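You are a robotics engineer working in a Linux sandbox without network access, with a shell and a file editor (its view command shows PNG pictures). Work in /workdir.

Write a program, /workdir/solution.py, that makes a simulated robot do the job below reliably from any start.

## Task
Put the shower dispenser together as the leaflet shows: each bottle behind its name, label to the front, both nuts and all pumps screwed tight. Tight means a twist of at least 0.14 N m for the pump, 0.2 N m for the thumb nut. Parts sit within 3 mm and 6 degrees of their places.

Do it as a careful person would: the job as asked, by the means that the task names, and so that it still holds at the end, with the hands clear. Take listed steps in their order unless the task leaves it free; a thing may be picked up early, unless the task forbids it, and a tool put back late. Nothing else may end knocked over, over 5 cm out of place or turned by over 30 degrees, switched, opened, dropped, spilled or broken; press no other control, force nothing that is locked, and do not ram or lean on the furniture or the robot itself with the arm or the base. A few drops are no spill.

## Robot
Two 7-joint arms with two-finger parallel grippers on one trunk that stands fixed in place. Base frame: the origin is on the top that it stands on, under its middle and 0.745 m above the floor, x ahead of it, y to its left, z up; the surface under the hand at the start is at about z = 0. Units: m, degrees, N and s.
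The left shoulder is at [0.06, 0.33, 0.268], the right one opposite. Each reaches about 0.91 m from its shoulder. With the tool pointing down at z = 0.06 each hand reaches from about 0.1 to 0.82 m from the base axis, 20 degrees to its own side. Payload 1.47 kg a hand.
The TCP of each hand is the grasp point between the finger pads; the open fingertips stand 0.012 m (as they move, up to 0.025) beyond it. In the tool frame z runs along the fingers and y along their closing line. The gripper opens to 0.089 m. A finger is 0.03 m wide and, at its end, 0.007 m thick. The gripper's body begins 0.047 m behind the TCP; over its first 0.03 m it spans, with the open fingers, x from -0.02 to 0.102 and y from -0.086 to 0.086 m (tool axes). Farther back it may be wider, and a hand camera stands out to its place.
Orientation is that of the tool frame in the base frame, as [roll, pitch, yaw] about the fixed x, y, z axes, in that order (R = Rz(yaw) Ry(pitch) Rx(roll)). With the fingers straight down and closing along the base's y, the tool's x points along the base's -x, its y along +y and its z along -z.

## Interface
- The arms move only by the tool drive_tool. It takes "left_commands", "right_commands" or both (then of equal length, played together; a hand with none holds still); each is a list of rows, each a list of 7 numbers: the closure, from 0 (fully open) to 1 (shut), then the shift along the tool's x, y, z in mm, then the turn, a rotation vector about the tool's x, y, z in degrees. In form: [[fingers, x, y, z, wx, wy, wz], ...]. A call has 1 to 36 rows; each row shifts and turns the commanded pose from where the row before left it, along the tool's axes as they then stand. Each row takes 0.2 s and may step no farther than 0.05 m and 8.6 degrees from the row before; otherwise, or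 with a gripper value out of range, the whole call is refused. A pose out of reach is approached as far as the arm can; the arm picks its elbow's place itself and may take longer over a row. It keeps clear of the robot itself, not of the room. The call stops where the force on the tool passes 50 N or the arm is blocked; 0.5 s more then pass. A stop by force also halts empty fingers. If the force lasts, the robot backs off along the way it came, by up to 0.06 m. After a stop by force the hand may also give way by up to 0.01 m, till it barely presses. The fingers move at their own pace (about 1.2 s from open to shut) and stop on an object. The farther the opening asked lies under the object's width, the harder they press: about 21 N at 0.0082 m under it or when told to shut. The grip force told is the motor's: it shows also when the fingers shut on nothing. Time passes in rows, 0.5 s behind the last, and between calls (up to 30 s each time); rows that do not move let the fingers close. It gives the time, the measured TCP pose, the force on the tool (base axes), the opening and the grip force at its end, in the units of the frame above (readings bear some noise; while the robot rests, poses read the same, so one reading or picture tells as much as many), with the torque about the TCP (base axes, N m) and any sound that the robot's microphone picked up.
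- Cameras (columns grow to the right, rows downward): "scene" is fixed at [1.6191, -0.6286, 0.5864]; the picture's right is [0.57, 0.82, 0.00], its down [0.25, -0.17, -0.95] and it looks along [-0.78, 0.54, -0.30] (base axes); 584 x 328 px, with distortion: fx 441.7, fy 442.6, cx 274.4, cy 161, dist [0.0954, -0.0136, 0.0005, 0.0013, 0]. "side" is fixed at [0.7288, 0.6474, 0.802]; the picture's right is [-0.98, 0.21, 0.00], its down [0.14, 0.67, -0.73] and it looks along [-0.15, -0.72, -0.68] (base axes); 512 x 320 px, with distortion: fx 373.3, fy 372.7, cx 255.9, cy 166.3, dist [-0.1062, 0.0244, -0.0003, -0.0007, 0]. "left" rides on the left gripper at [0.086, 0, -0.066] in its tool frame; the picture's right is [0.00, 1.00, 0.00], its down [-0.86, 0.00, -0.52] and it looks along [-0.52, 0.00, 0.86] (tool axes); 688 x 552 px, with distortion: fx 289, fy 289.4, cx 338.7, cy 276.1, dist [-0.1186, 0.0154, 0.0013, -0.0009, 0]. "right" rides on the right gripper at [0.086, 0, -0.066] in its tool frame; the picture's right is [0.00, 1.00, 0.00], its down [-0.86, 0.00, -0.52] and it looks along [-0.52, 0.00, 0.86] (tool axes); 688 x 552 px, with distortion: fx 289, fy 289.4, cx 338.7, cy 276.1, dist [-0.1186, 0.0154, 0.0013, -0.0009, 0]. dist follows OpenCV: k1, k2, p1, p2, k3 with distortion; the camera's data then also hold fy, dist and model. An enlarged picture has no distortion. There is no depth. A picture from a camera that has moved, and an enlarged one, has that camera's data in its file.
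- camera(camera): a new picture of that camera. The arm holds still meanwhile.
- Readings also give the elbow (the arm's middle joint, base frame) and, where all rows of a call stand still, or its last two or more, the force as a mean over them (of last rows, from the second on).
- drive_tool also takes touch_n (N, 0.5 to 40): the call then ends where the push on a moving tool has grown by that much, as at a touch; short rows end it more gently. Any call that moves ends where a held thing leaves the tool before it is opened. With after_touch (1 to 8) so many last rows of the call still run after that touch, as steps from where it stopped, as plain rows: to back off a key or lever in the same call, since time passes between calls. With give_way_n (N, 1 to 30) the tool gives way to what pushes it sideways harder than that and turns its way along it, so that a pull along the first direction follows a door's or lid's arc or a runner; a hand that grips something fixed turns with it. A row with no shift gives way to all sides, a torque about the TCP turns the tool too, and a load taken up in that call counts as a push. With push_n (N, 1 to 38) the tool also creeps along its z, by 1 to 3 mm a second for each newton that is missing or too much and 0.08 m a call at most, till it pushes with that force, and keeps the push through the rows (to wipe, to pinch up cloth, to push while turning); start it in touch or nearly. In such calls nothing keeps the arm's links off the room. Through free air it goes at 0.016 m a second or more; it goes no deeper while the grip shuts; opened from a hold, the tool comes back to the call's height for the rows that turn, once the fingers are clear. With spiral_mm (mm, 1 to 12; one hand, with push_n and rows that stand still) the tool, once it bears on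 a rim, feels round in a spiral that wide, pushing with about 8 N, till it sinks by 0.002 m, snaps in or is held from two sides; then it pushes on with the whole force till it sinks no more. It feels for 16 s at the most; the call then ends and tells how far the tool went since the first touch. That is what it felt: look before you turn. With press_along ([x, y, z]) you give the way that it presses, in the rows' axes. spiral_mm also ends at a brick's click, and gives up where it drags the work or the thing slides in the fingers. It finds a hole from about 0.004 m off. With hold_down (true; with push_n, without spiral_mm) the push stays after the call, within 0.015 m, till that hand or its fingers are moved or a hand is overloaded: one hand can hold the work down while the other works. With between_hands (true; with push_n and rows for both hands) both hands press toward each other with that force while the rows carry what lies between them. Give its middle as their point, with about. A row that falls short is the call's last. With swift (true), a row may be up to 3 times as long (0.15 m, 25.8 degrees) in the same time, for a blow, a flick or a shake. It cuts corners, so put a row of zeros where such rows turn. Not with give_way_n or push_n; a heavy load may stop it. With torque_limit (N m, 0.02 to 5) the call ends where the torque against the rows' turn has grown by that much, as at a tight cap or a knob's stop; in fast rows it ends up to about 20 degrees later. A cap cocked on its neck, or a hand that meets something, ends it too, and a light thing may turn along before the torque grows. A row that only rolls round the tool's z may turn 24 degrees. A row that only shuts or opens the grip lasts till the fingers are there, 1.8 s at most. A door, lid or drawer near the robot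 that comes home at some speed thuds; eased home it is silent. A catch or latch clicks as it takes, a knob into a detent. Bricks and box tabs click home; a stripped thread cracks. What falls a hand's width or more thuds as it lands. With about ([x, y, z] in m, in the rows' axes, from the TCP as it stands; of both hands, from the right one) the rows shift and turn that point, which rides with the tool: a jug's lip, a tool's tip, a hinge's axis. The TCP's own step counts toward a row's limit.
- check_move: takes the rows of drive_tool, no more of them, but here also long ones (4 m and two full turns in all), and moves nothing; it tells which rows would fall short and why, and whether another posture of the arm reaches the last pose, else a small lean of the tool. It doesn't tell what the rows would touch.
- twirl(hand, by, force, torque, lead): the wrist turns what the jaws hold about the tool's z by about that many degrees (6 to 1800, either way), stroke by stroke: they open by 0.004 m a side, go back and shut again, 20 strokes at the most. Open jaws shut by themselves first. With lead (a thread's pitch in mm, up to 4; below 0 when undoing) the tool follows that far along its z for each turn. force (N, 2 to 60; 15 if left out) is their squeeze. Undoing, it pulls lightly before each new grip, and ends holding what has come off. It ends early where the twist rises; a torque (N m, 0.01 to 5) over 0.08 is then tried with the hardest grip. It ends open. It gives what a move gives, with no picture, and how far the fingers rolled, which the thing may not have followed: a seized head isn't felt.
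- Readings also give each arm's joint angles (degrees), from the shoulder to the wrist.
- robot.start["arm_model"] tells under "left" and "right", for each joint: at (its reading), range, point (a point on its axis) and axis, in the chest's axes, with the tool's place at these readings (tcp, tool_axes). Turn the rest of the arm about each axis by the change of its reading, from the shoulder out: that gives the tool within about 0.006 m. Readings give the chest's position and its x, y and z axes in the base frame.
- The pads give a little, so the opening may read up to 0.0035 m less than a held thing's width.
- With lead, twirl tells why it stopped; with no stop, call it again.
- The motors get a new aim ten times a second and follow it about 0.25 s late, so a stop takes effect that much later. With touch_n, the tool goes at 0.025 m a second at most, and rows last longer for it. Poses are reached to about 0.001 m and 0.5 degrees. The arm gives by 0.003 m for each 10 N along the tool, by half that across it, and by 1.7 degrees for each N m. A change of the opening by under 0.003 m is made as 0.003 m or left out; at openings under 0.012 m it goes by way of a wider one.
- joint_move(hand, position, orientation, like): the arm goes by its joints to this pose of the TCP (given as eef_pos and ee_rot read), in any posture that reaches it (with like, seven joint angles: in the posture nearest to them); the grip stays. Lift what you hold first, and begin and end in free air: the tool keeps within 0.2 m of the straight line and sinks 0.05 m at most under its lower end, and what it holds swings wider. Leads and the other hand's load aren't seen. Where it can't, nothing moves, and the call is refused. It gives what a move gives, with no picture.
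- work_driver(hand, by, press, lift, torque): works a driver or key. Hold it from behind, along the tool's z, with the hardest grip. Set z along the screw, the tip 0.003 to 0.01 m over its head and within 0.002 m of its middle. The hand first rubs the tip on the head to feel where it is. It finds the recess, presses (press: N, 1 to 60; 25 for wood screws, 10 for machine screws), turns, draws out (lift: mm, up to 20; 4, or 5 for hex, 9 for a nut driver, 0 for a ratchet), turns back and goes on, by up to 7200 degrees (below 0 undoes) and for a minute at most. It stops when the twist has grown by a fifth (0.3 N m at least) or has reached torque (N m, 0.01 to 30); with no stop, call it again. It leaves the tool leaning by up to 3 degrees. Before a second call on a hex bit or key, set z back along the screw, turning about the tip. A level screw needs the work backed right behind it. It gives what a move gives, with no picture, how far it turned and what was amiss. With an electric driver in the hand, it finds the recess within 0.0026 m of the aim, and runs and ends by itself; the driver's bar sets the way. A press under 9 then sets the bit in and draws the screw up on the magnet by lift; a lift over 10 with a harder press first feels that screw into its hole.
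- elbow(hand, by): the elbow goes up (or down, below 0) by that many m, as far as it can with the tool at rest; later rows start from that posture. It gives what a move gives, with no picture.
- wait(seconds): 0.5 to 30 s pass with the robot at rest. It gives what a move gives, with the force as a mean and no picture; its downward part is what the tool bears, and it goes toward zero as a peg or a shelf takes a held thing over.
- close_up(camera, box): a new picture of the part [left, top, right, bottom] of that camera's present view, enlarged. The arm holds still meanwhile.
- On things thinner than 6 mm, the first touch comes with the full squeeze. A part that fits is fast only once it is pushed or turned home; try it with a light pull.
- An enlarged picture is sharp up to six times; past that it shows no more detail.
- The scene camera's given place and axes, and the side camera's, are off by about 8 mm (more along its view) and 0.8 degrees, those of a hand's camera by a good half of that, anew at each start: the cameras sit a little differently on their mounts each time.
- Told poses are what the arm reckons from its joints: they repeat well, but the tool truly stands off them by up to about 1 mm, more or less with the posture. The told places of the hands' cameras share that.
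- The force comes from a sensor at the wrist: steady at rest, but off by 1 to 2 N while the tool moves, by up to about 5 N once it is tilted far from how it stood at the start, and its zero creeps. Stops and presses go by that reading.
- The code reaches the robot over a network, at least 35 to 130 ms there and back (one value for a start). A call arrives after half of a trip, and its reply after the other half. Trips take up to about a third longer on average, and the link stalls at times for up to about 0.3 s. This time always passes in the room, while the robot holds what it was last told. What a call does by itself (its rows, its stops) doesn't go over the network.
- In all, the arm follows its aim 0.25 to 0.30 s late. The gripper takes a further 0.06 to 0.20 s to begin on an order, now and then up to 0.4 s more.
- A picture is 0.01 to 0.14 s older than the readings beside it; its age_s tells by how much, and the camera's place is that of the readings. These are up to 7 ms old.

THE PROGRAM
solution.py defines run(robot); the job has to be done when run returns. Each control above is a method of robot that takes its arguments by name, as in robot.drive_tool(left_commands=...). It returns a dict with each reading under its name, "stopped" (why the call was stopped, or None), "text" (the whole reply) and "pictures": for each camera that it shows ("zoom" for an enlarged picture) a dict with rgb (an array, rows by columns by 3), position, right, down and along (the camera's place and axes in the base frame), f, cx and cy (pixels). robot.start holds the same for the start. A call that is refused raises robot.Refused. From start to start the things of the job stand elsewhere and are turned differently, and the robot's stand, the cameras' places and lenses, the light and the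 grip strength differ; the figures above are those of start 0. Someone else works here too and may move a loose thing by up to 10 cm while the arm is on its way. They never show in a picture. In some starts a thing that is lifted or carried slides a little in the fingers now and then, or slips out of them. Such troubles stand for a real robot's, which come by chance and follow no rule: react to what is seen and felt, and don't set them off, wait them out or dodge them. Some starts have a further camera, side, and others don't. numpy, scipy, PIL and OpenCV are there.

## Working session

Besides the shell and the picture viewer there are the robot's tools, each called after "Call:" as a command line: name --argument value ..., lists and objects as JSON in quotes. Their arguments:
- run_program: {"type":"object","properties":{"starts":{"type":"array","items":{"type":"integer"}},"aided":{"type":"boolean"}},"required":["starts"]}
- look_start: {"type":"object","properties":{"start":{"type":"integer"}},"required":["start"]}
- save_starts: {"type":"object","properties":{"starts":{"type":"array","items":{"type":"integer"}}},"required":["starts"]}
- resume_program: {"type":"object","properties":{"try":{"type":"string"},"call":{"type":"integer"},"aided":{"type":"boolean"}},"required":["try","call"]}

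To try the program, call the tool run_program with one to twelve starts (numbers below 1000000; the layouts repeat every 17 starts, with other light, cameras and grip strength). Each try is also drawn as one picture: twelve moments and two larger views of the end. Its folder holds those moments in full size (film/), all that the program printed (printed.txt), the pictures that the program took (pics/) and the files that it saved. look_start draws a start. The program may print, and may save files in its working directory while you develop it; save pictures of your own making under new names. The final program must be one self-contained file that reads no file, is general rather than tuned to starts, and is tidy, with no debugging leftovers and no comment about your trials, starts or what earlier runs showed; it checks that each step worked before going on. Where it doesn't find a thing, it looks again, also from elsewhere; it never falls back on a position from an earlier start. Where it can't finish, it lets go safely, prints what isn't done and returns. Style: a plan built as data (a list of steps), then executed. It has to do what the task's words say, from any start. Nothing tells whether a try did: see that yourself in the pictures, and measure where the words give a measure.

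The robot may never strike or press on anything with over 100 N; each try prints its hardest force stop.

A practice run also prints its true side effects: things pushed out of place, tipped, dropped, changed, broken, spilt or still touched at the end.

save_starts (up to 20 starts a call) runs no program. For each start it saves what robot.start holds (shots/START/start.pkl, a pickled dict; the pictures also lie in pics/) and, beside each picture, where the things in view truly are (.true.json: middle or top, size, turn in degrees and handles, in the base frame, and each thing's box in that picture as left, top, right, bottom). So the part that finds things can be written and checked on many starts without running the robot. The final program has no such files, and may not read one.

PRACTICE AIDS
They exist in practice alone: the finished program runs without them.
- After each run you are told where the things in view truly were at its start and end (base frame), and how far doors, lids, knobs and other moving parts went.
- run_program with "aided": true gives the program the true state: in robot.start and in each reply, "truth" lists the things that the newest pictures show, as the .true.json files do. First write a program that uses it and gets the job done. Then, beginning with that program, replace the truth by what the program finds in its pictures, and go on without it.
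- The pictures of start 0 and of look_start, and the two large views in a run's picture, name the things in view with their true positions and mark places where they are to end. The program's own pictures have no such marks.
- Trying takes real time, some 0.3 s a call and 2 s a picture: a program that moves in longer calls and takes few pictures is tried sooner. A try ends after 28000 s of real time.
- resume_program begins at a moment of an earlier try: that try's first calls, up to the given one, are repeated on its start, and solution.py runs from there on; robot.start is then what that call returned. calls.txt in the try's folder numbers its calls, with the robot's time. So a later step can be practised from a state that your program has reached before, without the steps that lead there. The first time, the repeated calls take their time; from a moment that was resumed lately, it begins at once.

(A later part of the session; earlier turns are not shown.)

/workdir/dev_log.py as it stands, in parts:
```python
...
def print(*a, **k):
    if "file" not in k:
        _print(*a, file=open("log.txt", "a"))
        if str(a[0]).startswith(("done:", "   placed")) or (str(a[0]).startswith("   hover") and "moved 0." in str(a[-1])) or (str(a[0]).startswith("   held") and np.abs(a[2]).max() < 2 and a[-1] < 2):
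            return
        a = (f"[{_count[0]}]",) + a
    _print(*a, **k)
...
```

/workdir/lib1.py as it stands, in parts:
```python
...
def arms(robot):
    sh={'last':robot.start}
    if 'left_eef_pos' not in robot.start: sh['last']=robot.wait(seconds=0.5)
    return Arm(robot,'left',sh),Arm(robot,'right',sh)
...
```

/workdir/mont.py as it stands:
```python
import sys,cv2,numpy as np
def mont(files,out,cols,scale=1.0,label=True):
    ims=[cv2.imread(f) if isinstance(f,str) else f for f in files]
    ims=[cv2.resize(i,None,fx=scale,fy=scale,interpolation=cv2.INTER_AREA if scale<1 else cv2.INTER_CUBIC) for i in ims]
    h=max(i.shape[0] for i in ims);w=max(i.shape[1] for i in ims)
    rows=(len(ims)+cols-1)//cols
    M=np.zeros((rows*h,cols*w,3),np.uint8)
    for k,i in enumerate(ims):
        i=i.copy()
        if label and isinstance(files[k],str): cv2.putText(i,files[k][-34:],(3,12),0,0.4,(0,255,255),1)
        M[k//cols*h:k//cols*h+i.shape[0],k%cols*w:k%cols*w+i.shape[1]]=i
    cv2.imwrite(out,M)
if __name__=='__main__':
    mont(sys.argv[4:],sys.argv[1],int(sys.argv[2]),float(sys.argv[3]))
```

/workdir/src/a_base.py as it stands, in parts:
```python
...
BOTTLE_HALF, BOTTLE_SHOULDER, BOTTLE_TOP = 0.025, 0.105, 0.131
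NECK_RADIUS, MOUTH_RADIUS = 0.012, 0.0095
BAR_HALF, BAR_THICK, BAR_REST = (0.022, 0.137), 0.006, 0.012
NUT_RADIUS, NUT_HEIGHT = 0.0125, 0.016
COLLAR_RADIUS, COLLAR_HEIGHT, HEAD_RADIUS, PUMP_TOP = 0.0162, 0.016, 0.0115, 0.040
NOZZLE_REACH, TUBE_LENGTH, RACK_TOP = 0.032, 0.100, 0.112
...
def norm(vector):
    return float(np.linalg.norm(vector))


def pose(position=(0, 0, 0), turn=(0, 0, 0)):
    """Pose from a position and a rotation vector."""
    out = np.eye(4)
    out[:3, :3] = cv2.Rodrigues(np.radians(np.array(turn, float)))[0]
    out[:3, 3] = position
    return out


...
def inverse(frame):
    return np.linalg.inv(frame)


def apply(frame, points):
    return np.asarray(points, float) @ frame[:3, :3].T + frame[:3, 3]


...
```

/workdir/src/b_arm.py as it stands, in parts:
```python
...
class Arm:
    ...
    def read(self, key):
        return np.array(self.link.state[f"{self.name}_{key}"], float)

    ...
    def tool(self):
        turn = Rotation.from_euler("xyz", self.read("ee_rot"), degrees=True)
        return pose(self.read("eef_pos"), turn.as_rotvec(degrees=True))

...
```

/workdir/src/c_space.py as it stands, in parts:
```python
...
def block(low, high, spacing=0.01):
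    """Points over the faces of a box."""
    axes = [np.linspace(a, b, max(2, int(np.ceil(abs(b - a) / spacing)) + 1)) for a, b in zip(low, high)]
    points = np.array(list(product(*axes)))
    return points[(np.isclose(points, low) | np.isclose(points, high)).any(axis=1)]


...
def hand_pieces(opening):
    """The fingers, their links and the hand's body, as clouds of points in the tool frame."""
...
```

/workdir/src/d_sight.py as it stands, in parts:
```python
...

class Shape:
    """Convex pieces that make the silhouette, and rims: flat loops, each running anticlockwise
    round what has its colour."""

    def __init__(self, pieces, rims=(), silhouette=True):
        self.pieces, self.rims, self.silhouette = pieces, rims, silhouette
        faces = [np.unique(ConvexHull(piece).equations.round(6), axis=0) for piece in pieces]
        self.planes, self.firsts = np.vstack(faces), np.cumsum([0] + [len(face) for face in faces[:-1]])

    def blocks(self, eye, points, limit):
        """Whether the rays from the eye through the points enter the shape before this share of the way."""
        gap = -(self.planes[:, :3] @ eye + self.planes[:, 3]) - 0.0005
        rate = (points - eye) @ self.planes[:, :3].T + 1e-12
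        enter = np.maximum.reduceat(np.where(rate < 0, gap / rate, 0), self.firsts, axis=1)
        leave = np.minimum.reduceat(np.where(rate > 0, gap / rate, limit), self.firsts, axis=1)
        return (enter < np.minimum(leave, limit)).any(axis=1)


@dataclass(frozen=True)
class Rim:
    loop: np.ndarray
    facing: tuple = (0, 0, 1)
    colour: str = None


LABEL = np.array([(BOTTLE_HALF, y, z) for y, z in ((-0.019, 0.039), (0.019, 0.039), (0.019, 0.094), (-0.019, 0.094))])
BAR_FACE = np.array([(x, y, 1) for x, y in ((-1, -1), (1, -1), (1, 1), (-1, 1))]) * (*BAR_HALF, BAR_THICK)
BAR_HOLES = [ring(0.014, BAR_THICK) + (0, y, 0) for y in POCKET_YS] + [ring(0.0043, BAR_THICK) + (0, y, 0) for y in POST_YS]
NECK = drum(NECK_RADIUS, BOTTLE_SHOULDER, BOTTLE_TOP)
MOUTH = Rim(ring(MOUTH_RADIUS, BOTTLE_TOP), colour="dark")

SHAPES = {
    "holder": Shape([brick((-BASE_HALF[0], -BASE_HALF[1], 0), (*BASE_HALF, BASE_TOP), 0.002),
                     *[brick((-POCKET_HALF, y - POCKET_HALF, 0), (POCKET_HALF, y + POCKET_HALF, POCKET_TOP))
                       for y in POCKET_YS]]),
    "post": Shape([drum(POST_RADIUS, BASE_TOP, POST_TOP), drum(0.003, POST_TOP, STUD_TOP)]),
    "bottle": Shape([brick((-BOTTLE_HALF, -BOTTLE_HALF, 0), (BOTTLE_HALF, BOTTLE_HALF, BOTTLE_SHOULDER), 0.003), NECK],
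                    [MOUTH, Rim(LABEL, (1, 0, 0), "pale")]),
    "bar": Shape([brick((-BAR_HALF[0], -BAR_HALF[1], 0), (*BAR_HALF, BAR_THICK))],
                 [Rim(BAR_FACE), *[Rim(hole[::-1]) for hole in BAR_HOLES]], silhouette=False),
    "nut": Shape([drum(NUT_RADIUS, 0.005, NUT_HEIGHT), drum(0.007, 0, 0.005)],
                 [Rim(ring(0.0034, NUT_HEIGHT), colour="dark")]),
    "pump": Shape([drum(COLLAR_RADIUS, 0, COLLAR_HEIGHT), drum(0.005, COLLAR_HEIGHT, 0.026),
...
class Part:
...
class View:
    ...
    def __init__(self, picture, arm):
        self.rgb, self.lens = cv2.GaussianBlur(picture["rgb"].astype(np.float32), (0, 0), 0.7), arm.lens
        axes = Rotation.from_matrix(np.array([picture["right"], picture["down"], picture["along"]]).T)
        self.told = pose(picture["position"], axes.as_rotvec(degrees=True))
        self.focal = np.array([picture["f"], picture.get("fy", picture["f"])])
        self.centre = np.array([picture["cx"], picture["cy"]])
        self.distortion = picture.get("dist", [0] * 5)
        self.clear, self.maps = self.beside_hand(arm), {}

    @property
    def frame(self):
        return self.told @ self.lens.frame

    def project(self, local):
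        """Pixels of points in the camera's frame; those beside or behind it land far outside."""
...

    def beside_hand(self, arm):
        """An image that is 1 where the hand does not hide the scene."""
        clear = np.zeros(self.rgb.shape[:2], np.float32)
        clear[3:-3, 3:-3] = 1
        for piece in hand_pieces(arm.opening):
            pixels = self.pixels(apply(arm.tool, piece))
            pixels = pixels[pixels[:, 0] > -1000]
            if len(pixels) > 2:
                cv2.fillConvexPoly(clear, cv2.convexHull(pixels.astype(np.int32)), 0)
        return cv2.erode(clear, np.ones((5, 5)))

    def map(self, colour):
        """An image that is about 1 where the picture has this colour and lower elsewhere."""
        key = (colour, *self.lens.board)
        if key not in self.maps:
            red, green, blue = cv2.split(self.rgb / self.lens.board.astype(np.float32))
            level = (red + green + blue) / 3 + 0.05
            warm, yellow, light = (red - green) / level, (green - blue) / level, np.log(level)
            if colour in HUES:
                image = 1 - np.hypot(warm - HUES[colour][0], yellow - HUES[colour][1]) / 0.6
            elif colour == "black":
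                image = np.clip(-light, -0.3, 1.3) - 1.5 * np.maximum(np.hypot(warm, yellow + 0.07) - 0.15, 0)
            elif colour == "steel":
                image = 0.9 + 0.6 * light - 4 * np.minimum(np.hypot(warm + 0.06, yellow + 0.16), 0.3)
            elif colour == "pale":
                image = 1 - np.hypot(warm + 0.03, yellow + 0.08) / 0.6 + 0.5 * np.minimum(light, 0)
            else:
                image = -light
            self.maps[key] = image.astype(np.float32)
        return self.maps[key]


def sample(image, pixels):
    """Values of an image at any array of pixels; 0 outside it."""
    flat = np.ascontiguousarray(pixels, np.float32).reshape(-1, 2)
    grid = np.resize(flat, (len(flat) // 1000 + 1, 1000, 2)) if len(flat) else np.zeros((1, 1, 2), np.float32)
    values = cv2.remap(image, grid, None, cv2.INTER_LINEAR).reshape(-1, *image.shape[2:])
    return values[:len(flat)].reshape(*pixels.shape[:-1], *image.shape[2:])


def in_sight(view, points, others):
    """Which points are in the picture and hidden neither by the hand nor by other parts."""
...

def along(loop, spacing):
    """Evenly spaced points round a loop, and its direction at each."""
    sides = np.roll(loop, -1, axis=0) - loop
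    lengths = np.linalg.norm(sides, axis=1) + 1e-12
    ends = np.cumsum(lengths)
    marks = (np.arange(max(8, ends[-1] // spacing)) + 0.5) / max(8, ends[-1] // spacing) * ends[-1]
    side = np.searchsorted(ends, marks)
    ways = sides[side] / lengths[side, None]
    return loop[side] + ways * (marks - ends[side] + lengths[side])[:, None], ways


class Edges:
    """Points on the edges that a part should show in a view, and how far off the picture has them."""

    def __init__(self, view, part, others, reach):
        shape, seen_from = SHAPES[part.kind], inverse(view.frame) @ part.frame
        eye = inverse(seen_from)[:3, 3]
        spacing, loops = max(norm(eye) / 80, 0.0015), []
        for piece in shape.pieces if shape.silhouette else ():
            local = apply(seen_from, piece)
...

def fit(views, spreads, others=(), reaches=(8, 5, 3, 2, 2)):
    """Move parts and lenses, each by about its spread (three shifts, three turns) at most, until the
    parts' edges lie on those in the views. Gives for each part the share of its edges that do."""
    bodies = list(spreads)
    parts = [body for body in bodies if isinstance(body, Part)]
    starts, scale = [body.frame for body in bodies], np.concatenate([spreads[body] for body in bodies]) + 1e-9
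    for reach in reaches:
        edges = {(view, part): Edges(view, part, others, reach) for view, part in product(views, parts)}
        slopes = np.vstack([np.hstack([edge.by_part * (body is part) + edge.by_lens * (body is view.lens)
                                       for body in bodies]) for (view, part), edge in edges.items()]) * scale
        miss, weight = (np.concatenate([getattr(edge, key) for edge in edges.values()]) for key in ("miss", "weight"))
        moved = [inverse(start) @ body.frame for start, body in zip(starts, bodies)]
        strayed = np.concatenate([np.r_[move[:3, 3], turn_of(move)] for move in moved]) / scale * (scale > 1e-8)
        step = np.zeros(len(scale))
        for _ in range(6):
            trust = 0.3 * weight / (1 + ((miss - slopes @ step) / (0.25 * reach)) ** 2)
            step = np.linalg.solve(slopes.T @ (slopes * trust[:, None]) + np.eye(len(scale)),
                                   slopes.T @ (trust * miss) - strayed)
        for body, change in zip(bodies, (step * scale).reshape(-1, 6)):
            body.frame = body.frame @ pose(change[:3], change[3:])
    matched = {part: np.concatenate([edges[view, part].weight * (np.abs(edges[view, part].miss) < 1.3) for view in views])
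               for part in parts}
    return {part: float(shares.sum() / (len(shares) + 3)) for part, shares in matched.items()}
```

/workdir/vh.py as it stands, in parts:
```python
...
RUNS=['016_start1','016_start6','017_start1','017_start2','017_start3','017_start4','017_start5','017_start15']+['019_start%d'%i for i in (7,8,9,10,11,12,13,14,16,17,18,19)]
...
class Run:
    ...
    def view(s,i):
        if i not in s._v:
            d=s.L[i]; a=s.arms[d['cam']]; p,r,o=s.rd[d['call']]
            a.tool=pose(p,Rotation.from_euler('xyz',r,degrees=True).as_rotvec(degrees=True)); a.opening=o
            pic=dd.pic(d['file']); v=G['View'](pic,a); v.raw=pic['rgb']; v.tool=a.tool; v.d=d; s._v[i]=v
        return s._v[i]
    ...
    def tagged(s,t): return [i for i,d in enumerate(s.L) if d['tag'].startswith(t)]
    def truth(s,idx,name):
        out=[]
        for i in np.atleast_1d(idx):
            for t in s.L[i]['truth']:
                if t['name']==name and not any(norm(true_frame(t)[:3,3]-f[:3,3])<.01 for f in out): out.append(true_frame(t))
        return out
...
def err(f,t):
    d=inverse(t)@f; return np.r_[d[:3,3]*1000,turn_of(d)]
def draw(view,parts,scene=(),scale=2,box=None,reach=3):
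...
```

View /workdir/v/a.png

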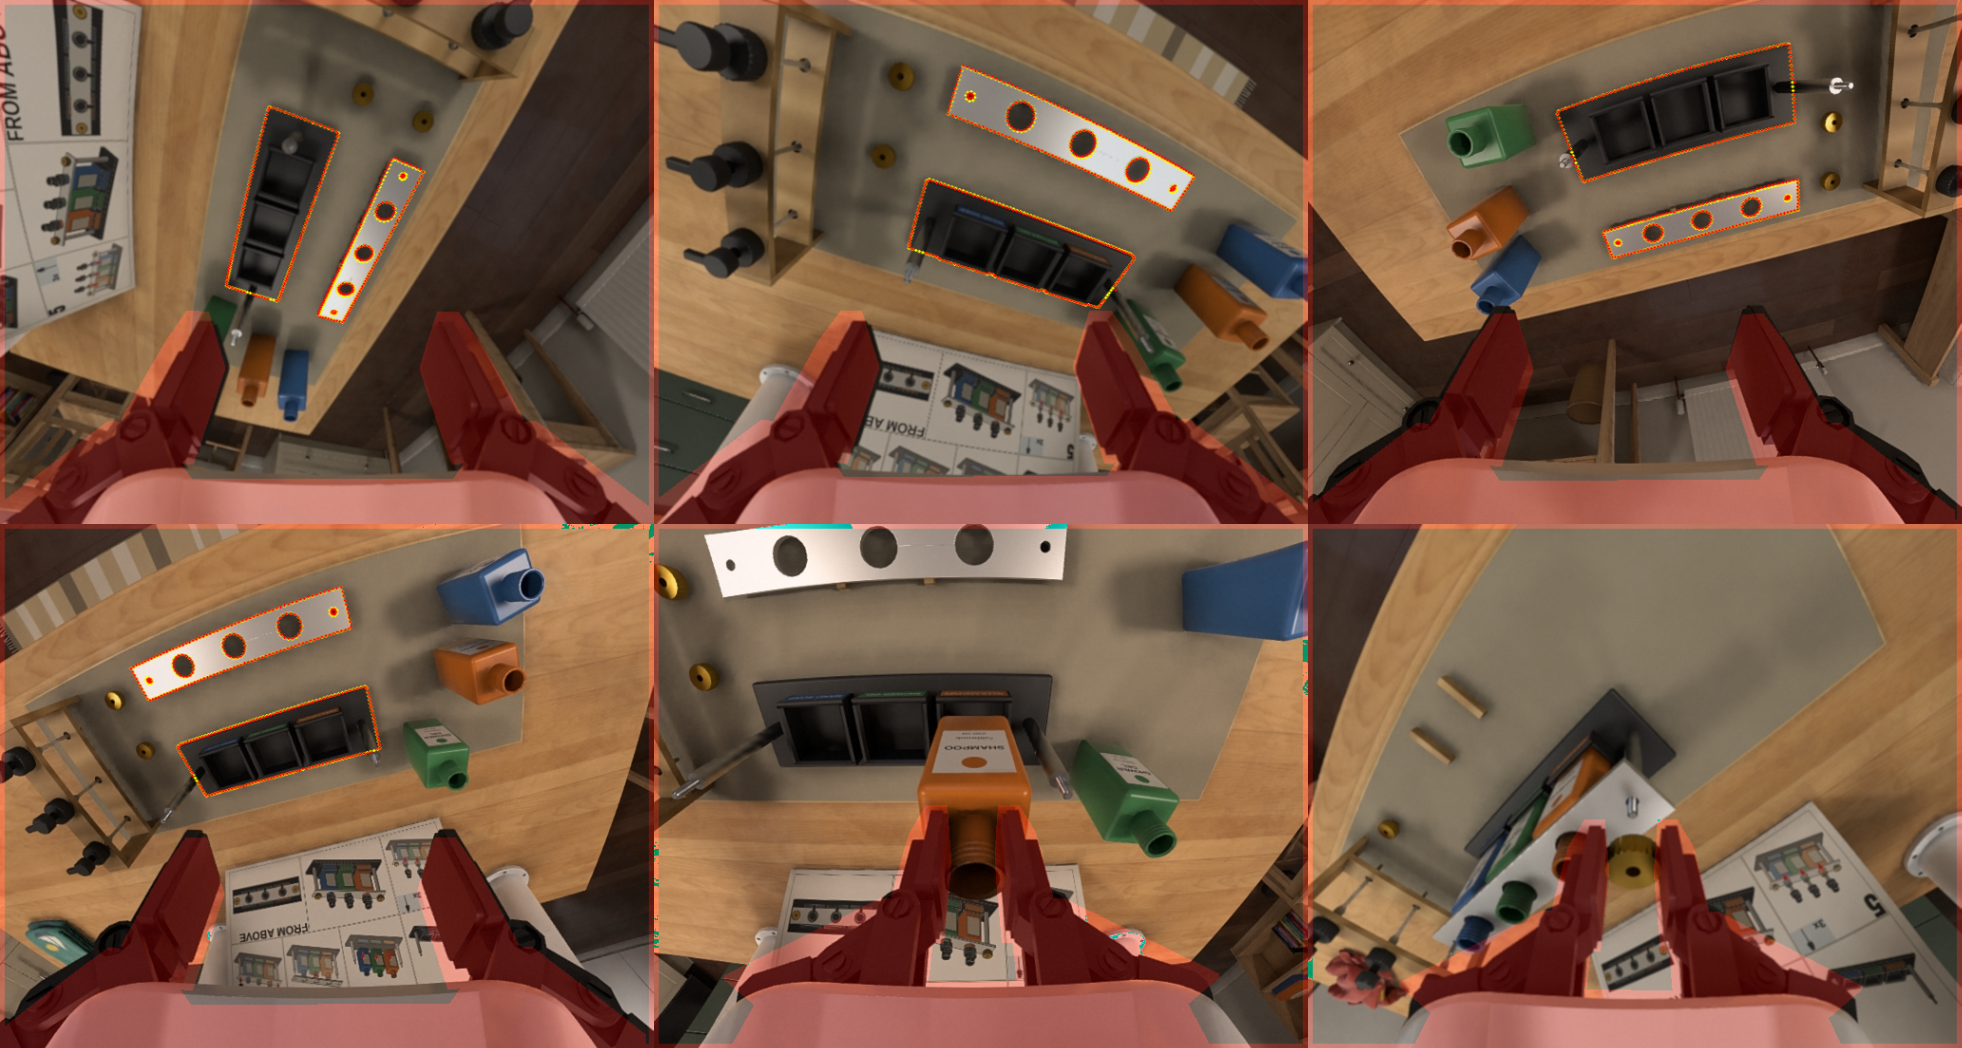

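```bash
cd /workdir; python3 - <<'E'
s=open('/workdir/src/d_sight.py').read()
s=s.replace("""        self.clear, self.maps = self.beside_hand(arm), {}
""","""        self.hand = [apply(arm.tool, piece) for piece in hand_pieces(arm.opening)]
        self.maps, self.clear = {}, self.beside_hand()

    def renew(self):
        \"\"\"Take up what has been learnt about the lens.\"\"\"
        self.maps, self.clear = {}, self.beside_hand()
""")
s=s.replace("def beside_hand(self, arm):","def beside_hand(self):").replace("""        for piece in hand_pieces(arm.opening):
            pixels = self.pixels(apply(arm.tool, piece))
""","""        for piece in self.hand:
            pixels = self.pixels(piece)
""")
s=s.replace("""        key = (colour, *self.lens.board)
        if key not in self.maps:""","        if colour not in self.maps:").replace("self.maps[key]","self.maps[colour]")
s=s.replace("warm, yellow, light = (red - green) / level, (green - blue) / level, np.log(level)","warm, yellow = (red - green) / level, (green - blue) / level")
s=s.replace("np.clip(-light, -0.3, 1.3) - 1.5 * np.maximum(np.hypot(warm, yellow + 0.07) - 0.15, 0)","1.35 * (1 - np.minimum(level, 1.5)) - 1.5 * np.maximum(np.hypot(warm, yellow + 0.07) - 0.15, 0)")
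s=s.replace("0.9 + 0.6 * light - 4","0.3 + 0.5 * level - 4").replace("0.5 * np.minimum(light, 0)","0.7 * np.minimum(level - 1, 0)").replace("image = -light","image = -np.log(level + 0.2)")
open('/workdir/src/d_sight.py','w').write(s)
E
cat >> vh.py <<'E'
def calib(R):
    idx=R.tagged('survey'); V=[R.view(i) for i in idx]
    Ht=R.truth(idx,'dispenser holder')[0]; Bt=R.truth(idx,'locking bar')[0]
    H=Part('h','holder','black',Ht@pose((.003,-.002,0),(0,0,1))); B=Part('b','bar','steel',Bt)
    for n,a in R.arms.items():
        P=apply(Ht,block((.06,-.12,0),(.1,.12,0.0001))); c=np.vstack([sample(v.rgb,v.pixels(P))[in_sight(v,P,[])] for v in V if v.lens is a.lens]); a.lens.board=np.median(c,0)
    L={a.lens:(.005,)*3+(.5,)*3 for a in R.arms.values()}
    s=fit(V,{H:(.02,.02,.001,0,0,5),**L},[H],(10,6,4))
    for v in V: v.renew()
    s=fit(V,{H:(.02,.02,.001,0,0,5),B:(.02,.02,.001,0,0,5),**L},[H,B],(5,3,2,2))
    return idx,V,H,B,Ht,Bt,L,s
COL={'shampoo bottle':('bottle','orange'),'shower gel bottle':('bottle','green'),'hand soap bottle':('bottle','blue'),'thumb nut':('nut','brass'),'pump':('pump','black'),'locking bar':('bar','steel')}
E
cat > t2.py <<'E'
from vh import *
import mont,time
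A={}
for rn in RUNS:
    R=Run(rn); idx,V,H,B,Ht,Bt,L,s=calib(R)
    A.setdefault('H',[]).append(np.r_[err(H.frame,Ht),s[H]]);A.setdefault('B',[]).append(np.r_[err(B.frame,Bt),s[B]])
    P=[]
    for n,(k,c) in COL.items():
        if k!='bar': P+=[Part(n,k,c,f) for f in R.truth(idx,n)]
    T={p:p.frame for p in P}
    s=fit(V,{p:(.01,.01,.01,0,0,0 if p.kind=='nut' else 10) for p in P},P+[H,B],(4,3,2,2))
    for p in P:
        A.setdefault(p.name,[]).append(np.r_[err(p.frame,T[p]),s[p],np.median(np.concatenate([Edges(v,p,P,2).miss for v in V]))])
np.set_printoptions(precision=2)
for k,a in A.items(): a=np.array(a); print('%18s'%k,'mean',a.mean(0),'sd',a.std(0),'minsup',a[:,6].min().round(2))
E
python3 t2.py
```

```text
                 H mean [-0.27 -0.   -0.51 -0.   -0.    0.06  0.94] sd [0.5  0.49 0.21 0.   0.   0.26 0.02] minsup 0.91
                 B mean [-0.26  0.15  0.53  0.   -0.   -0.02  0.88] sd [0.42 0.54 0.25 0.   0.   0.22 0.07] minsup 0.75
    shampoo bottle mean [ 0.48 -1.59 -2.33 -0.   -0.    0.94  0.68 -0.52] sd [1.16 0.95 0.68 0.   0.   1.85 0.08 0.11] minsup 0.55
 shower gel bottle mean [ 0.12 -0.81 -2.18 -0.    0.    0.73  0.66 -0.49] sd [0.78 0.77 0.79 0.   0.   0.96 0.07 0.14] minsup 0.54
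  hand soap bottle mean [ 0.65 -1.68 -2.43 -0.    0.    1.62  0.62 -0.63] sd [1.72 2.6  1.1  0.   0.   2.62 0.07 0.19] minsup 0.51
         thumb nut mean [ 0.27  0.5  -0.16  0.    0.   -0.    0.84 -0.63] sd [1.11 0.81 0.87 0.   0.   0.   0.08 0.14] minsup 0.68
              pump mean [ 0.88  0.37 -0.4  -0.   -0.    0.35  0.85 -0.25] sd [0.91 1.3  0.8  0.   0.   1.29 0.06 0.13] minsup 0.67
```

```bash
cd /workdir; cat > t3.py <<'E'
from vh import *
import mont,time,sys
ims=[]
for rn in sys.argv[1:]:
    R=Run(rn); idx,V,H,B,Ht,Bt,L,s=calib(R)
    P=[]
    for n,(k,c) in COL.items():
        if k!='bar': P+=[Part(n,k,c,f) for f in R.truth(idx,n)]
    for v,p in ((V[4],P[0]),(V[6],P[2]),(V[5],P[1]),(R.view(8),P[0])):
        ims.append(draw(v,[p],P,4,480,3))
mont.mont(ims,'v/a.png',4,1)
E
python3 t3.py 019_start7 019_start14 019_start18
```

```text
(no output)
```

View /workdir/v/a.png

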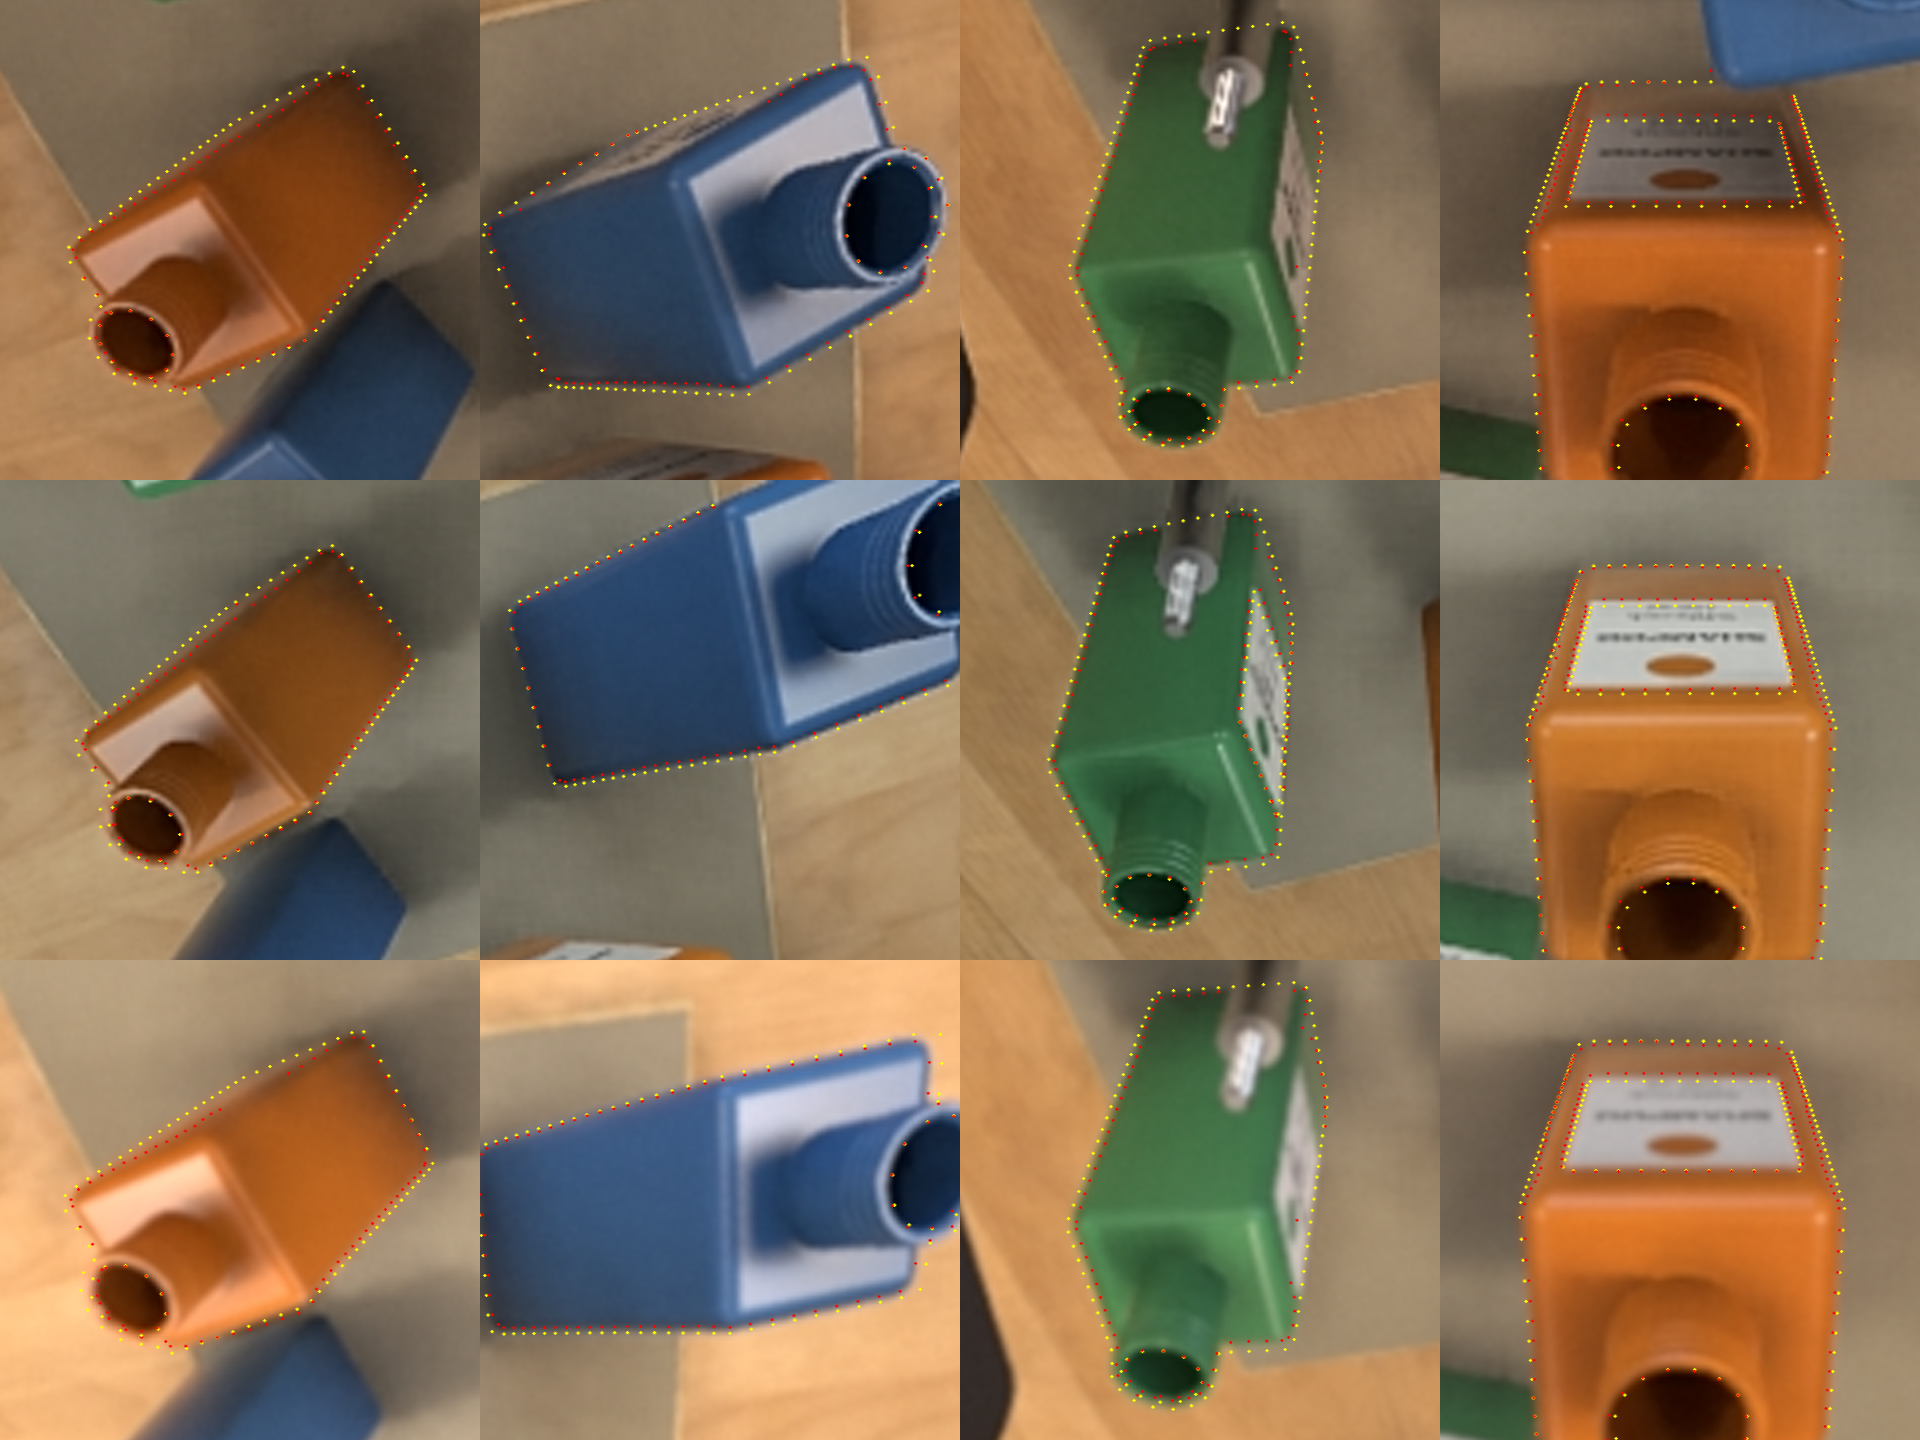

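```bash
cd /workdir; python3 - <<'E'
s=open('/workdir/src/d_sight.py').read()
old=s[s.index("class Edges:"):s.index("def fit(")]
new='''def steepest(fall, steps, near, width):
    """For each row, the place and height of the best peak of fall that is close to near."""
    peaks = (fall[:, 1:-1] >= fall[:, :-2]) & (fall[:, 1:-1] > fall[:, 2:])
    best = np.argmax(fall[:, 1:-1] * peaks / (1 + ((steps[1:-1] - near) / width) ** 2), axis=1)
    before, peak, after = (fall[np.arange(len(best)), best + k] for k in range(3))
    place = steps[1 + best] + 0.25 * np.clip((after - before) / (2 * peak - before - after + 1e-6), -1, 1)
    return place, peak * peaks[np.arange(len(best)), best]


def find_edges(view, pixels, normals, colour, reach):
    """How far out along the normals the colour ends, and how sure that is."""
    def across(offsets):
        return pixels[:, None] + normals[:, None] * offsets[..., None]

    steps = np.arange(-reach - 1, reach + 1.1, 0.5)
    clear = sample(view.clear, across(steps)) > 0.99
    fall = sample(view.map(colour), across(steps - 1)) - sample(view.map(colour), across(steps + 1))
    rough, contrast = steepest(fall * clear, steps, 0, reach)
    close = np.arange(-2, 2.1, 0.5)
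    change = sample(view.rgb, across(rough[:, None] + close - 0.7)) - sample(view.rgb, across(rough[:, None] + close + 0.7))
    fine, sharp = steepest((change * change[:, 3:6].sum(axis=1, keepdims=True)).sum(axis=2), close, 0, 2)
    return rough + fine * (sharp > 0), np.clip(contrast / 0.2 - 0.25, 0, 1) * np.where(sharp > 0, 1, 0.3)


class Edges:
    """Points on the edges that a part should show in a view, and how far off the picture has them."""

    def __init__(self, view, part, others, reach):
        seen_from = inverse(view.frame) @ part.frame
        others = [other for other in others if other is not part]
        found = [np.zeros((0, 9))]
        for points, ways, colour in SHAPES[part.kind].edges(seen_from):
            keep = in_sight(view, apply(part.frame, points), others)
            points, ways = points[keep], ways[keep]
            pixels = view.project(apply(seen_from, points))
            normals = (view.project(apply(seen_from, points + 1e-4 * ways)) - pixels) @ [[0, 1], [-1, 0]]
            normals /= np.linalg.norm(normals, axis=1, keepdims=True) + 1e-12
            found.append(np.column_stack([points, pixels, normals,
                                          *find_edges(view, pixels, normals, colour or part.colour, reach)]))
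        found = np.vstack(found)
        self.points, self.pixels, self.normals = found[:, :3], found[:, 3:5], found[:, 5:7]
        self.miss, self.weight = found[:, 7], found[:, 8]
        local = apply(seen_from, self.points)
        slope = np.stack([((view.project(local + 1e-5 * axis) - self.pixels) * self.normals).sum(axis=1) / 1e-5
                          for axis in np.eye(3)], axis=1)
        own = slope @ seen_from[:3, :3]
        self.by_part = np.c_[own, np.radians(np.cross(self.points, own))]
        self.by_lens = -np.c_[slope, np.radians(np.cross(local, slope))]


'''
s=s.replace(old,new)
al=s[s.index("def along("):s.index("def steepest(")]
s=s.replace(al,"")
old=s[s.index("class Shape:"):s.index("@dataclass(frozen=True)\nclass Rim")]
new=al+'''class Shape:
    """Convex pieces that make the silhouette, and rims: flat loops, each running anticlockwise
    round what has its colour. Glossy faces, given as planes, mirror their surroundings at a slant."""

    def __init__(self, pieces, rims=(), silhouette=True, glossy=()):
        self.pieces, self.rims, self.silhouette, self.glossy = pieces, rims, silhouette, np.reshape(glossy, (-1, 4))
        faces = [np.unique(ConvexHull(piece).equations.round(6), axis=0) for piece in pieces]
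        self.planes, self.firsts = np.vstack(faces), np.cumsum([0] + [len(face) for face in faces[:-1]])

    def blocks(self, eye, points, limit):
        """Whether the rays from the eye through the points enter the shape before this share of the way."""
        gap = -(self.planes[:, :3] @ eye + self.planes[:, 3]) - 0.0005
        rate = (points - eye) @ self.planes[:, :3].T + 1e-12
        enter = np.maximum.reduceat(np.where(rate < 0, gap / rate, 0), self.firsts, axis=1)
        leave = np.minimum.reduceat(np.where(rate > 0, gap / rate, limit), self.firsts, axis=1)
        return (enter < np.minimum(leave, limit)).any(axis=1)

    def edges(self, seen_from):
        """Points, directions and colour of the edges that show, given the shape's pose in a camera's frame."""
        eye = inverse(seen_from)[:3, 3]
        spacing = max(norm(eye) / 80, 0.0015)
        slant = (self.glossy[:, :3] @ eye + self.glossy[:, 3]) / norm(eye)
        mirrors = self.glossy[(slant > -0.02) & (slant < 0.2)]
        for piece in self.pieces if self.silhouette else ():
            local = apply(seen_from, piece)
            if local[:, 2].min() > 0.01:
                flat = (local[:, :2] / local[:, 2:]).astype(np.float32)
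                points, ways = along(piece[cv2.convexHull(flat, clockwise=True, returnPoints=False)[:, 0]], spacing)
                keep = ~self.blocks(eye, points, 9) & (points @ mirrors[:, :3].T + mirrors[:, 3] < -0.004).all(axis=1)
                yield points[keep], ways[keep], None
        for rim in self.rims:
            way = eye - rim.loop.mean(axis=0)
            if way @ rim.facing > 0.2 * norm(way):
                points, ways = along(rim.loop, spacing)
                keep = ~self.blocks(eye, points, 0.99)
                yield points[keep], ways[keep], rim.colour


'''
s=s.replace(old,new)
s=s.replace("""[MOUTH, Rim(LABEL, (1, 0, 0), "pale")]),""","""[MOUTH, Rim(LABEL, (1, 0, 0), "pale")],
                    glossy=[(x, y, 0, -BOTTLE_HALF) for x, y in ((1, 0), (-1, 0), (0, 1), (0, -1))]),""")
open('/workdir/src/d_sight.py','w').write(s)
E
python3 t2.py
cat > t4.py <<'E'
# per-feature residuals in mm after fitting, from close views
from vh import *
A={}
for rn in RUNS[::2]:
    R=Run(rn); idx,V,H,B,Ht,Bt,L,s=calib(R)
    for tag,n in (('hover shampoo','shampoo bottle'),('hover hand','hand soap bottle'),('hover thumb','thumb nut'),('hover pump','pump'),('hover lock','locking bar')):
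        for i in R.tagged(tag)[:1]:
            v=R.view(i); k,c=COL[n]; fs=R.truth(i,n)
            if not fs: continue
            f=min(fs,key=lambda f:norm(f[:2,3]-v.tool[:2,3])); p=Part(n,k,c,f)
            fit(V+[v],{p:(.01,.01,.0001,0,0,0 if k=='nut' else 10)},[],(3,2,2))
            for w,key in [(v,'close')]+[(x,'far') for x in V]:
                e=Edges(w,p,[],3); P=e.points; mm=e.miss/np.linalg.norm(e.by_part[:,:3],axis=1)*1000; r=np.hypot(P[:,0],P[:,1])
                if k=='bottle': g=np.where(abs(r-MOUTH_RADIUS)<.0005,'mouth',np.where(r<.0125,'neck',np.where((P[:,0]>.0249)&(abs(P[:,1])<.0195),np.where(P[:,2]<.0395,'lab_lo',np.where(P[:,2]>.0935,'lab_hi','lab_side')),np.where(P[:,2]>.1,'shoulder',np.where(P[:,2]<.005,'foot','side')))))
                if k=='nut': g=np.where(r<.005,'hole',np.where(r<.01,'collar',np.where(P[:,2]>.015,'top','low')))
                if k=='pump': g=np.where(P[:,2]<.002,'collar_lo',np.where(P[:,2]<.0165,'collar_hi',np.where((r>.012)&(P[:,2]>.03),np.where(P[:,0]>.03,'noz_end','noz_side'),np.where(P[:,2]>.039,'head_hi','head_lo'))))
                if k=='bar': g=np.where(abs(P[:,1])>.1365,'end',np.where(abs(P[:,0])>.0215,'side',np.where(abs(P[:,1])>.11,'small','hole')))
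                for a,b,c in zip(g,mm,e.weight):
                    if c>.5: A.setdefault((k,a,key),[]).append(b)
for k in sorted(A):
    if k[2]=='close' or len(A[k])>50: print(k,len(A[k]),np.percentile(A[k],[25,50,75]).round(2).tolist())
E
python3 t4.py
```

```text
                 H mean [-0.25  0.01 -0.07 -0.   -0.    0.04  0.94] sd [0.49 0.5  0.14 0.   0.   0.24 0.02] minsup 0.91
                 B mean [-0.06  0.14  0.05  0.   -0.    0.04  0.99] sd [0.44 0.52 0.18 0.   0.   0.24 0.01] minsup 0.96
    shampoo bottle mean [ 0.4  -1.35 -1.64 -0.   -0.    0.19  0.82 -0.26] sd [1.04 0.65 0.35 0.   0.   1.02 0.04 0.08] minsup 0.76
 shower gel bottle mean [ 0.2  -0.85 -1.56 -0.   -0.    0.58  0.78 -0.29] sd [0.77 0.79 0.51 0.   0.   0.34 0.04 0.07] minsup 0.67
  hand soap bottle mean [ 0.27 -0.9  -1.67 -0.    0.    0.31  0.8  -0.27] sd [1.27 2.1  0.61 0.   0.   0.72 0.06 0.09] minsup 0.66
         thumb nut mean [ 0.19  0.35  0.34  0.    0.   -0.    0.95 -0.33] sd [1.07 0.73 0.48 0.   0.   0.   0.03 0.06] minsup 0.87
              pump mean [ 0.91  0.34  0.4   0.   -0.    0.04  0.9  -0.25] sd [0.86 1.27 0.47 0.   0.   0.75 0.04 0.09] minsup 0.78
('bar', np.str_('end'), 'close') 179 [0.13, 0.3, 0.73]
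('bar', np.str_('end'), 'far') 1137 [-0.12, 0.18, 0.49]
('bar', np.str_('hole'), 'close') 904 [-0.46, -0.14, 0.2]
('bar', np.str_('hole'), 'far') 3593 [-0.12, 0.09, 0.32]
('bar', np.str_('side'), 'close') 1873 [-0.24, 0.01, 0.33]
('bar', np.str_('side'), 'far') 7416 [-0.08, 0.13, 0.36]
('bar', np.str_('small'), 'close') 146 [0.2, 0.55, 0.85]
('bar', np.str_('small'), 'far') 894 [0.55, 0.84, 1.14]
('bottle', np.str_('foot'), 'close') 74 [-1.94, -1.46, -0.95]
('bottle', np.str_('foot'), 'far') 1244 [-1.36, -0.8, -0.3]
('bottle', np.str_('lab_hi'), 'close') 202 [-0.43, -0.14, 0.1]
('bottle', np.str_('lab_hi'), 'far') 303 [-1.17, -0.69, -0.35]
('bottle', np.str_('lab_lo'), 'close') 352 [-1.1, -0.13, 0.37]
('bottle', np.str_('lab_lo'), 'far') 303 [-0.74, 0.68, 1.27]
('bottle', np.str_('lab_side'), 'close') 544 [-0.08, 0.08, 0.21]
('bottle', np.str_('lab_side'), 'far') 487 [-0.25, 0.05, 0.33]
('bottle', np.str_('mouth'), 'close') 296 [-0.29, 0.0, 0.34]
('bottle', np.str_('mouth'), 'far') 713 [-0.53, -0.15, 0.21]
('bottle', np.str_('neck'), 'close') 128 [0.15, 0.37, 0.63]
('bottle', np.str_('neck'), 'far') 615 [-2.08, -1.19, 0.0]
('bottle', np.str_('shoulder'), 'close') 647 [-0.85, -0.51, -0.18]
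('bottle', np.str_('shoulder'), 'far') 856 [-1.5, -1.0, -0.48]
('bottle', np.str_('side'), 'close') 885 [-1.31, -0.71, -0.29]
('bottle', np.str_('side'), 'far') 2087 [-1.1, -0.62, -0.26]
('nut', np.str_('hole'), 'close') 66 [-0.58, -0.28, -0.02]
('nut', np.str_('hole'), 'far') 439 [-0.89, -0.59, -0.27]
('nut', np.str_('low'), 'close') 179 [-0.63, -0.23, 0.32]
('nut', np.str_('low'), 'far') 604 [-0.69, -0.3, 0.14]
('nut', np.str_('top'), 'close') 144 [-0.55, -0.27, -0.05]
('nut', np.str_('top'), 'far') 463 [-0.65, -0.33, -0.0]
('pump', np.str_('collar_hi'), 'close') 168 [-0.8, -0.07, 0.57]
('pump', np.str_('collar_hi'), 'far') 432 [-0.59, -0.22, 0.04]
('pump', np.str_('collar_lo'), 'close') 118 [-0.54, -0.22, 0.35]
('pump', np.str_('collar_lo'), 'far') 384 [-1.05, -0.78, -0.4]
('pump', np.str_('head_hi'), 'close') 81 [-0.75, -0.29, 0.2]
('pump', np.str_('head_hi'), 'far') 211 [-0.47, -0.16, 0.1]
('pump', np.str_('head_lo'), 'close') 29 [-0.25, 0.5, 0.93]
('pump', np.str_('head_lo'), 'far') 259 [-0.62, -0.24, 0.1]
('pump', np.str_('noz_end'), 'close') 27 [-1.4, -1.2, 0.05]
('pump', np.str_('noz_end'), 'far') 103 [-0.41, 0.02, 0.44]
('pump', np.str_('noz_side'), 'close') 6 [-1.37, -0.98, 0.61]
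('pump', np.str_('noz_side'), 'far') 218 [-0.35, 0.06, 0.45]
```

```bash
cd /workdir; sed -i 's/BOTTLE_SHOULDER), 0.003), NECK/BOTTLE_SHOULDER), 0.0048), NECK/; s/ring(0.0043, BAR_THICK)/ring(0.0036, BAR_THICK)/; s/ring(0.0034, NUT_HEIGHT)/ring(0.003, NUT_HEIGHT)/; s/mirrors\[:, 3\] < -0.004/mirrors[:, 3] < -0.0052/' src/d_sight.py; sed -i 's/NUT_RADIUS, NUT_HEIGHT = 0.0125/NUT_RADIUS, NUT_HEIGHT = 0.0123/; s/= 0.0162, 0.016, 0.0115, 0.040/= 0.016, 0.016, 0.0113, 0.040/' src/a_base.py
python3 t2.py
cat > t5.py <<'E'
# hover and held fits
from vh import *
import mont
A={};ims=[]
for rn in RUNS:
    R=Run(rn); idx,V,H,B,Ht,Bt,L,s=calib(R)
    for i,d in enumerate(R.L):
        w=d['tag'].split(' ',1)
        if w[0] not in('hover','held'): continue
        n=w[1].rstrip(' 123'); v=R.view(i); k,c=COL[n]; fs=R.truth(i,n)
        if not fs: continue
        f=min(fs,key=lambda f:norm(f[:3,3]-apply(v.tool,(0,0,.075 if w[0]=='hover' else 0))))
        if norm(f[:2,3]-v.tool[:2,3])>.06: continue
        if w[0]=='hover':
            p=Part(n,k,c,f@pose((.002,-.002,0),(0,0,2))); s=fit([v],{p:(.01,.01,.0003,0,0,0 if k=='nut' else 10)},[],(8,5,3,2,2))
        else:
            p=Part(n,k,c,f@pose((0,0,.004),(0,0,1))); s=fit([v],{p:(.0015,.0015,.006,1.5,1.5,0 if k=='nut' else 2)},[],(14,10,6,4,3,2))
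        e=err(p.frame,f); e[:3]=(inverse(v.tool)[:3,:3]@(p.frame[:3,3]-f[:3,3]))*1000
        A.setdefault((w[0],k),[]).append(np.r_[e,s[p]])
        if (norm(e[:3])>3 or norm(e[3:])>4 or s[p]<.5):
            print(rn,i,d['tag'],e,round(s[p],2)); ims.append(draw(v,[p],[],2,400,3))
        R._v.pop(i)
np.set_printoptions(precision=2)
for k,a in sorted(A.items()): a=np.array(a); print(k,len(a),'mean',a.mean(0),'sd',a.std(0),'minsup',a[:,6].min().round(2))
if ims: mont.mont(ims[:15],'v/a.png',5,1)
E
python3 t5.py
```

```text
                 H mean [-0.25  0.01 -0.09 -0.   -0.    0.04  0.94] sd [0.49 0.5  0.14 0.   0.   0.24 0.02] minsup 0.91
                 B mean [-0.08  0.14  0.07  0.   -0.    0.04  0.99] sd [0.43 0.52 0.18 0.   0.   0.24 0.01] minsup 0.96
    shampoo bottle mean [ 0.33 -0.38 -0.46 -0.    0.    0.37  0.87 -0.1 ] sd [0.91 0.34 0.31 0.   0.   0.37 0.04 0.06] minsup 0.8
 shower gel bottle mean [ 0.15 -0.23 -0.58 -0.    0.    0.4   0.84 -0.08] sd [0.71 0.55 0.29 0.   0.   0.31 0.02 0.09] minsup 0.78
  hand soap bottle mean [ 0.25 -0.24 -0.8  -0.    0.    0.23  0.87 -0.17] sd [1.1  1.1  0.49 0.   0.   0.51 0.05 0.06] minsup 0.78
         thumb nut mean [ 0.18  0.32  0.45  0.    0.   -0.    0.96 -0.13] sd [1.06 0.74 0.45 0.   0.   0.   0.03 0.05] minsup 0.87
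              pump mean [ 0.7   0.32  0.4  -0.   -0.    0.06  0.92 -0.14] sd [0.84 1.28 0.44 0.   0.   0.86 0.04 0.08] minsup 0.77
017_start1 21 held thumb nut 1 [-0.1  2.1 -2.6  0.2  0.5  1. ] 0.77
017_start1 26 hover pump 1 [-2.9  1.1 -0.  -0.  -0.   1. ] 0.66
017_start1 29 hover pump 2 [-2.8  1.4 -0.1  0.  -0.   2.8] 0.67
017_start1 32 hover pump 3 [-3.   1.  -0.  -0.  -0.   2.3] 0.74
017_start2 30 held pump 2 [ 1.   0.3 -5.6  0.1  0.4  1.1] 0.36
017_start3 27 held pump 1 [ 1.7  1.2 -4.1  0.2  0.1  1. ] 0.71
017_start5 33 held pump 3 [ 2.5 -0.  -2.9 -0.2  0.1  1. ] 0.66
017_start15 27 held pump 1 [ 0.7 -0.2 -2.2  0.1 -0.5  1. ] 0.49
019_start10 18 held locking bar [ 3.4 -0.5 -4.3  2.2  1.   0.3] 0.47
019_start11 31 held pump 2 [ 2.7  0.8 -2.7  0.5  0.9  1.1] 0.6
019_start13 27 held pump 1 [ 2.1  1.1 -2.2 -0.2  0.2  1. ] 0.61
('held', 'bar') 16 mean [ 0.28  0.22 -1.02  0.1  -0.06  0.08  0.86] sd [0.98 0.44 1.12 0.57 0.32 0.3  0.12] minsup 0.47
('held', 'bottle') 54 mean [ 0.93 -0.01 -0.23  0.18 -0.    0.38  0.74] sd [0.55 0.43 0.57 0.22 0.31 0.41 0.08] minsup 0.58
('held', 'nut') 31 mean [-0.2   0.46 -0.62 -0.18 -0.03  1.    0.9 ] sd [0.36 0.62 0.66 0.23 0.25 0.   0.05] minsup 0.77
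('held', 'pump') 42 mean [ 0.27  0.55 -0.56  0.1   0.26  1.04  0.76] sd [0.92 0.66 1.43 0.35 0.31 0.15 0.11] minsup 0.36
('hover', 'bar') 16 mean [-0.04  0.1  -0.19 -0.    0.    0.03  0.98] sd [0.7  0.41 0.18 0.   0.   0.22 0.01] minsup 0.94
('hover', 'bottle') 57 mean [ 0.72 -0.03 -0.01  0.    0.    0.12  0.91] sd [0.37 0.29 0.06 0.   0.   0.35 0.06] minsup 0.73
('hover', 'nut') 32 mean [-0.48  0.17  0.05  0.    0.    2.    0.91] sd [0.55 0.56 0.06 0.   0.   0.   0.03] minsup 0.85
('hover', 'pump') 42 mean [ 0.51  0.18 -0.01  0.   -0.    0.7   0.8 ] sd [1.12 0.51 0.02 0.   0.   0.7  0.07] minsup 0.66
```

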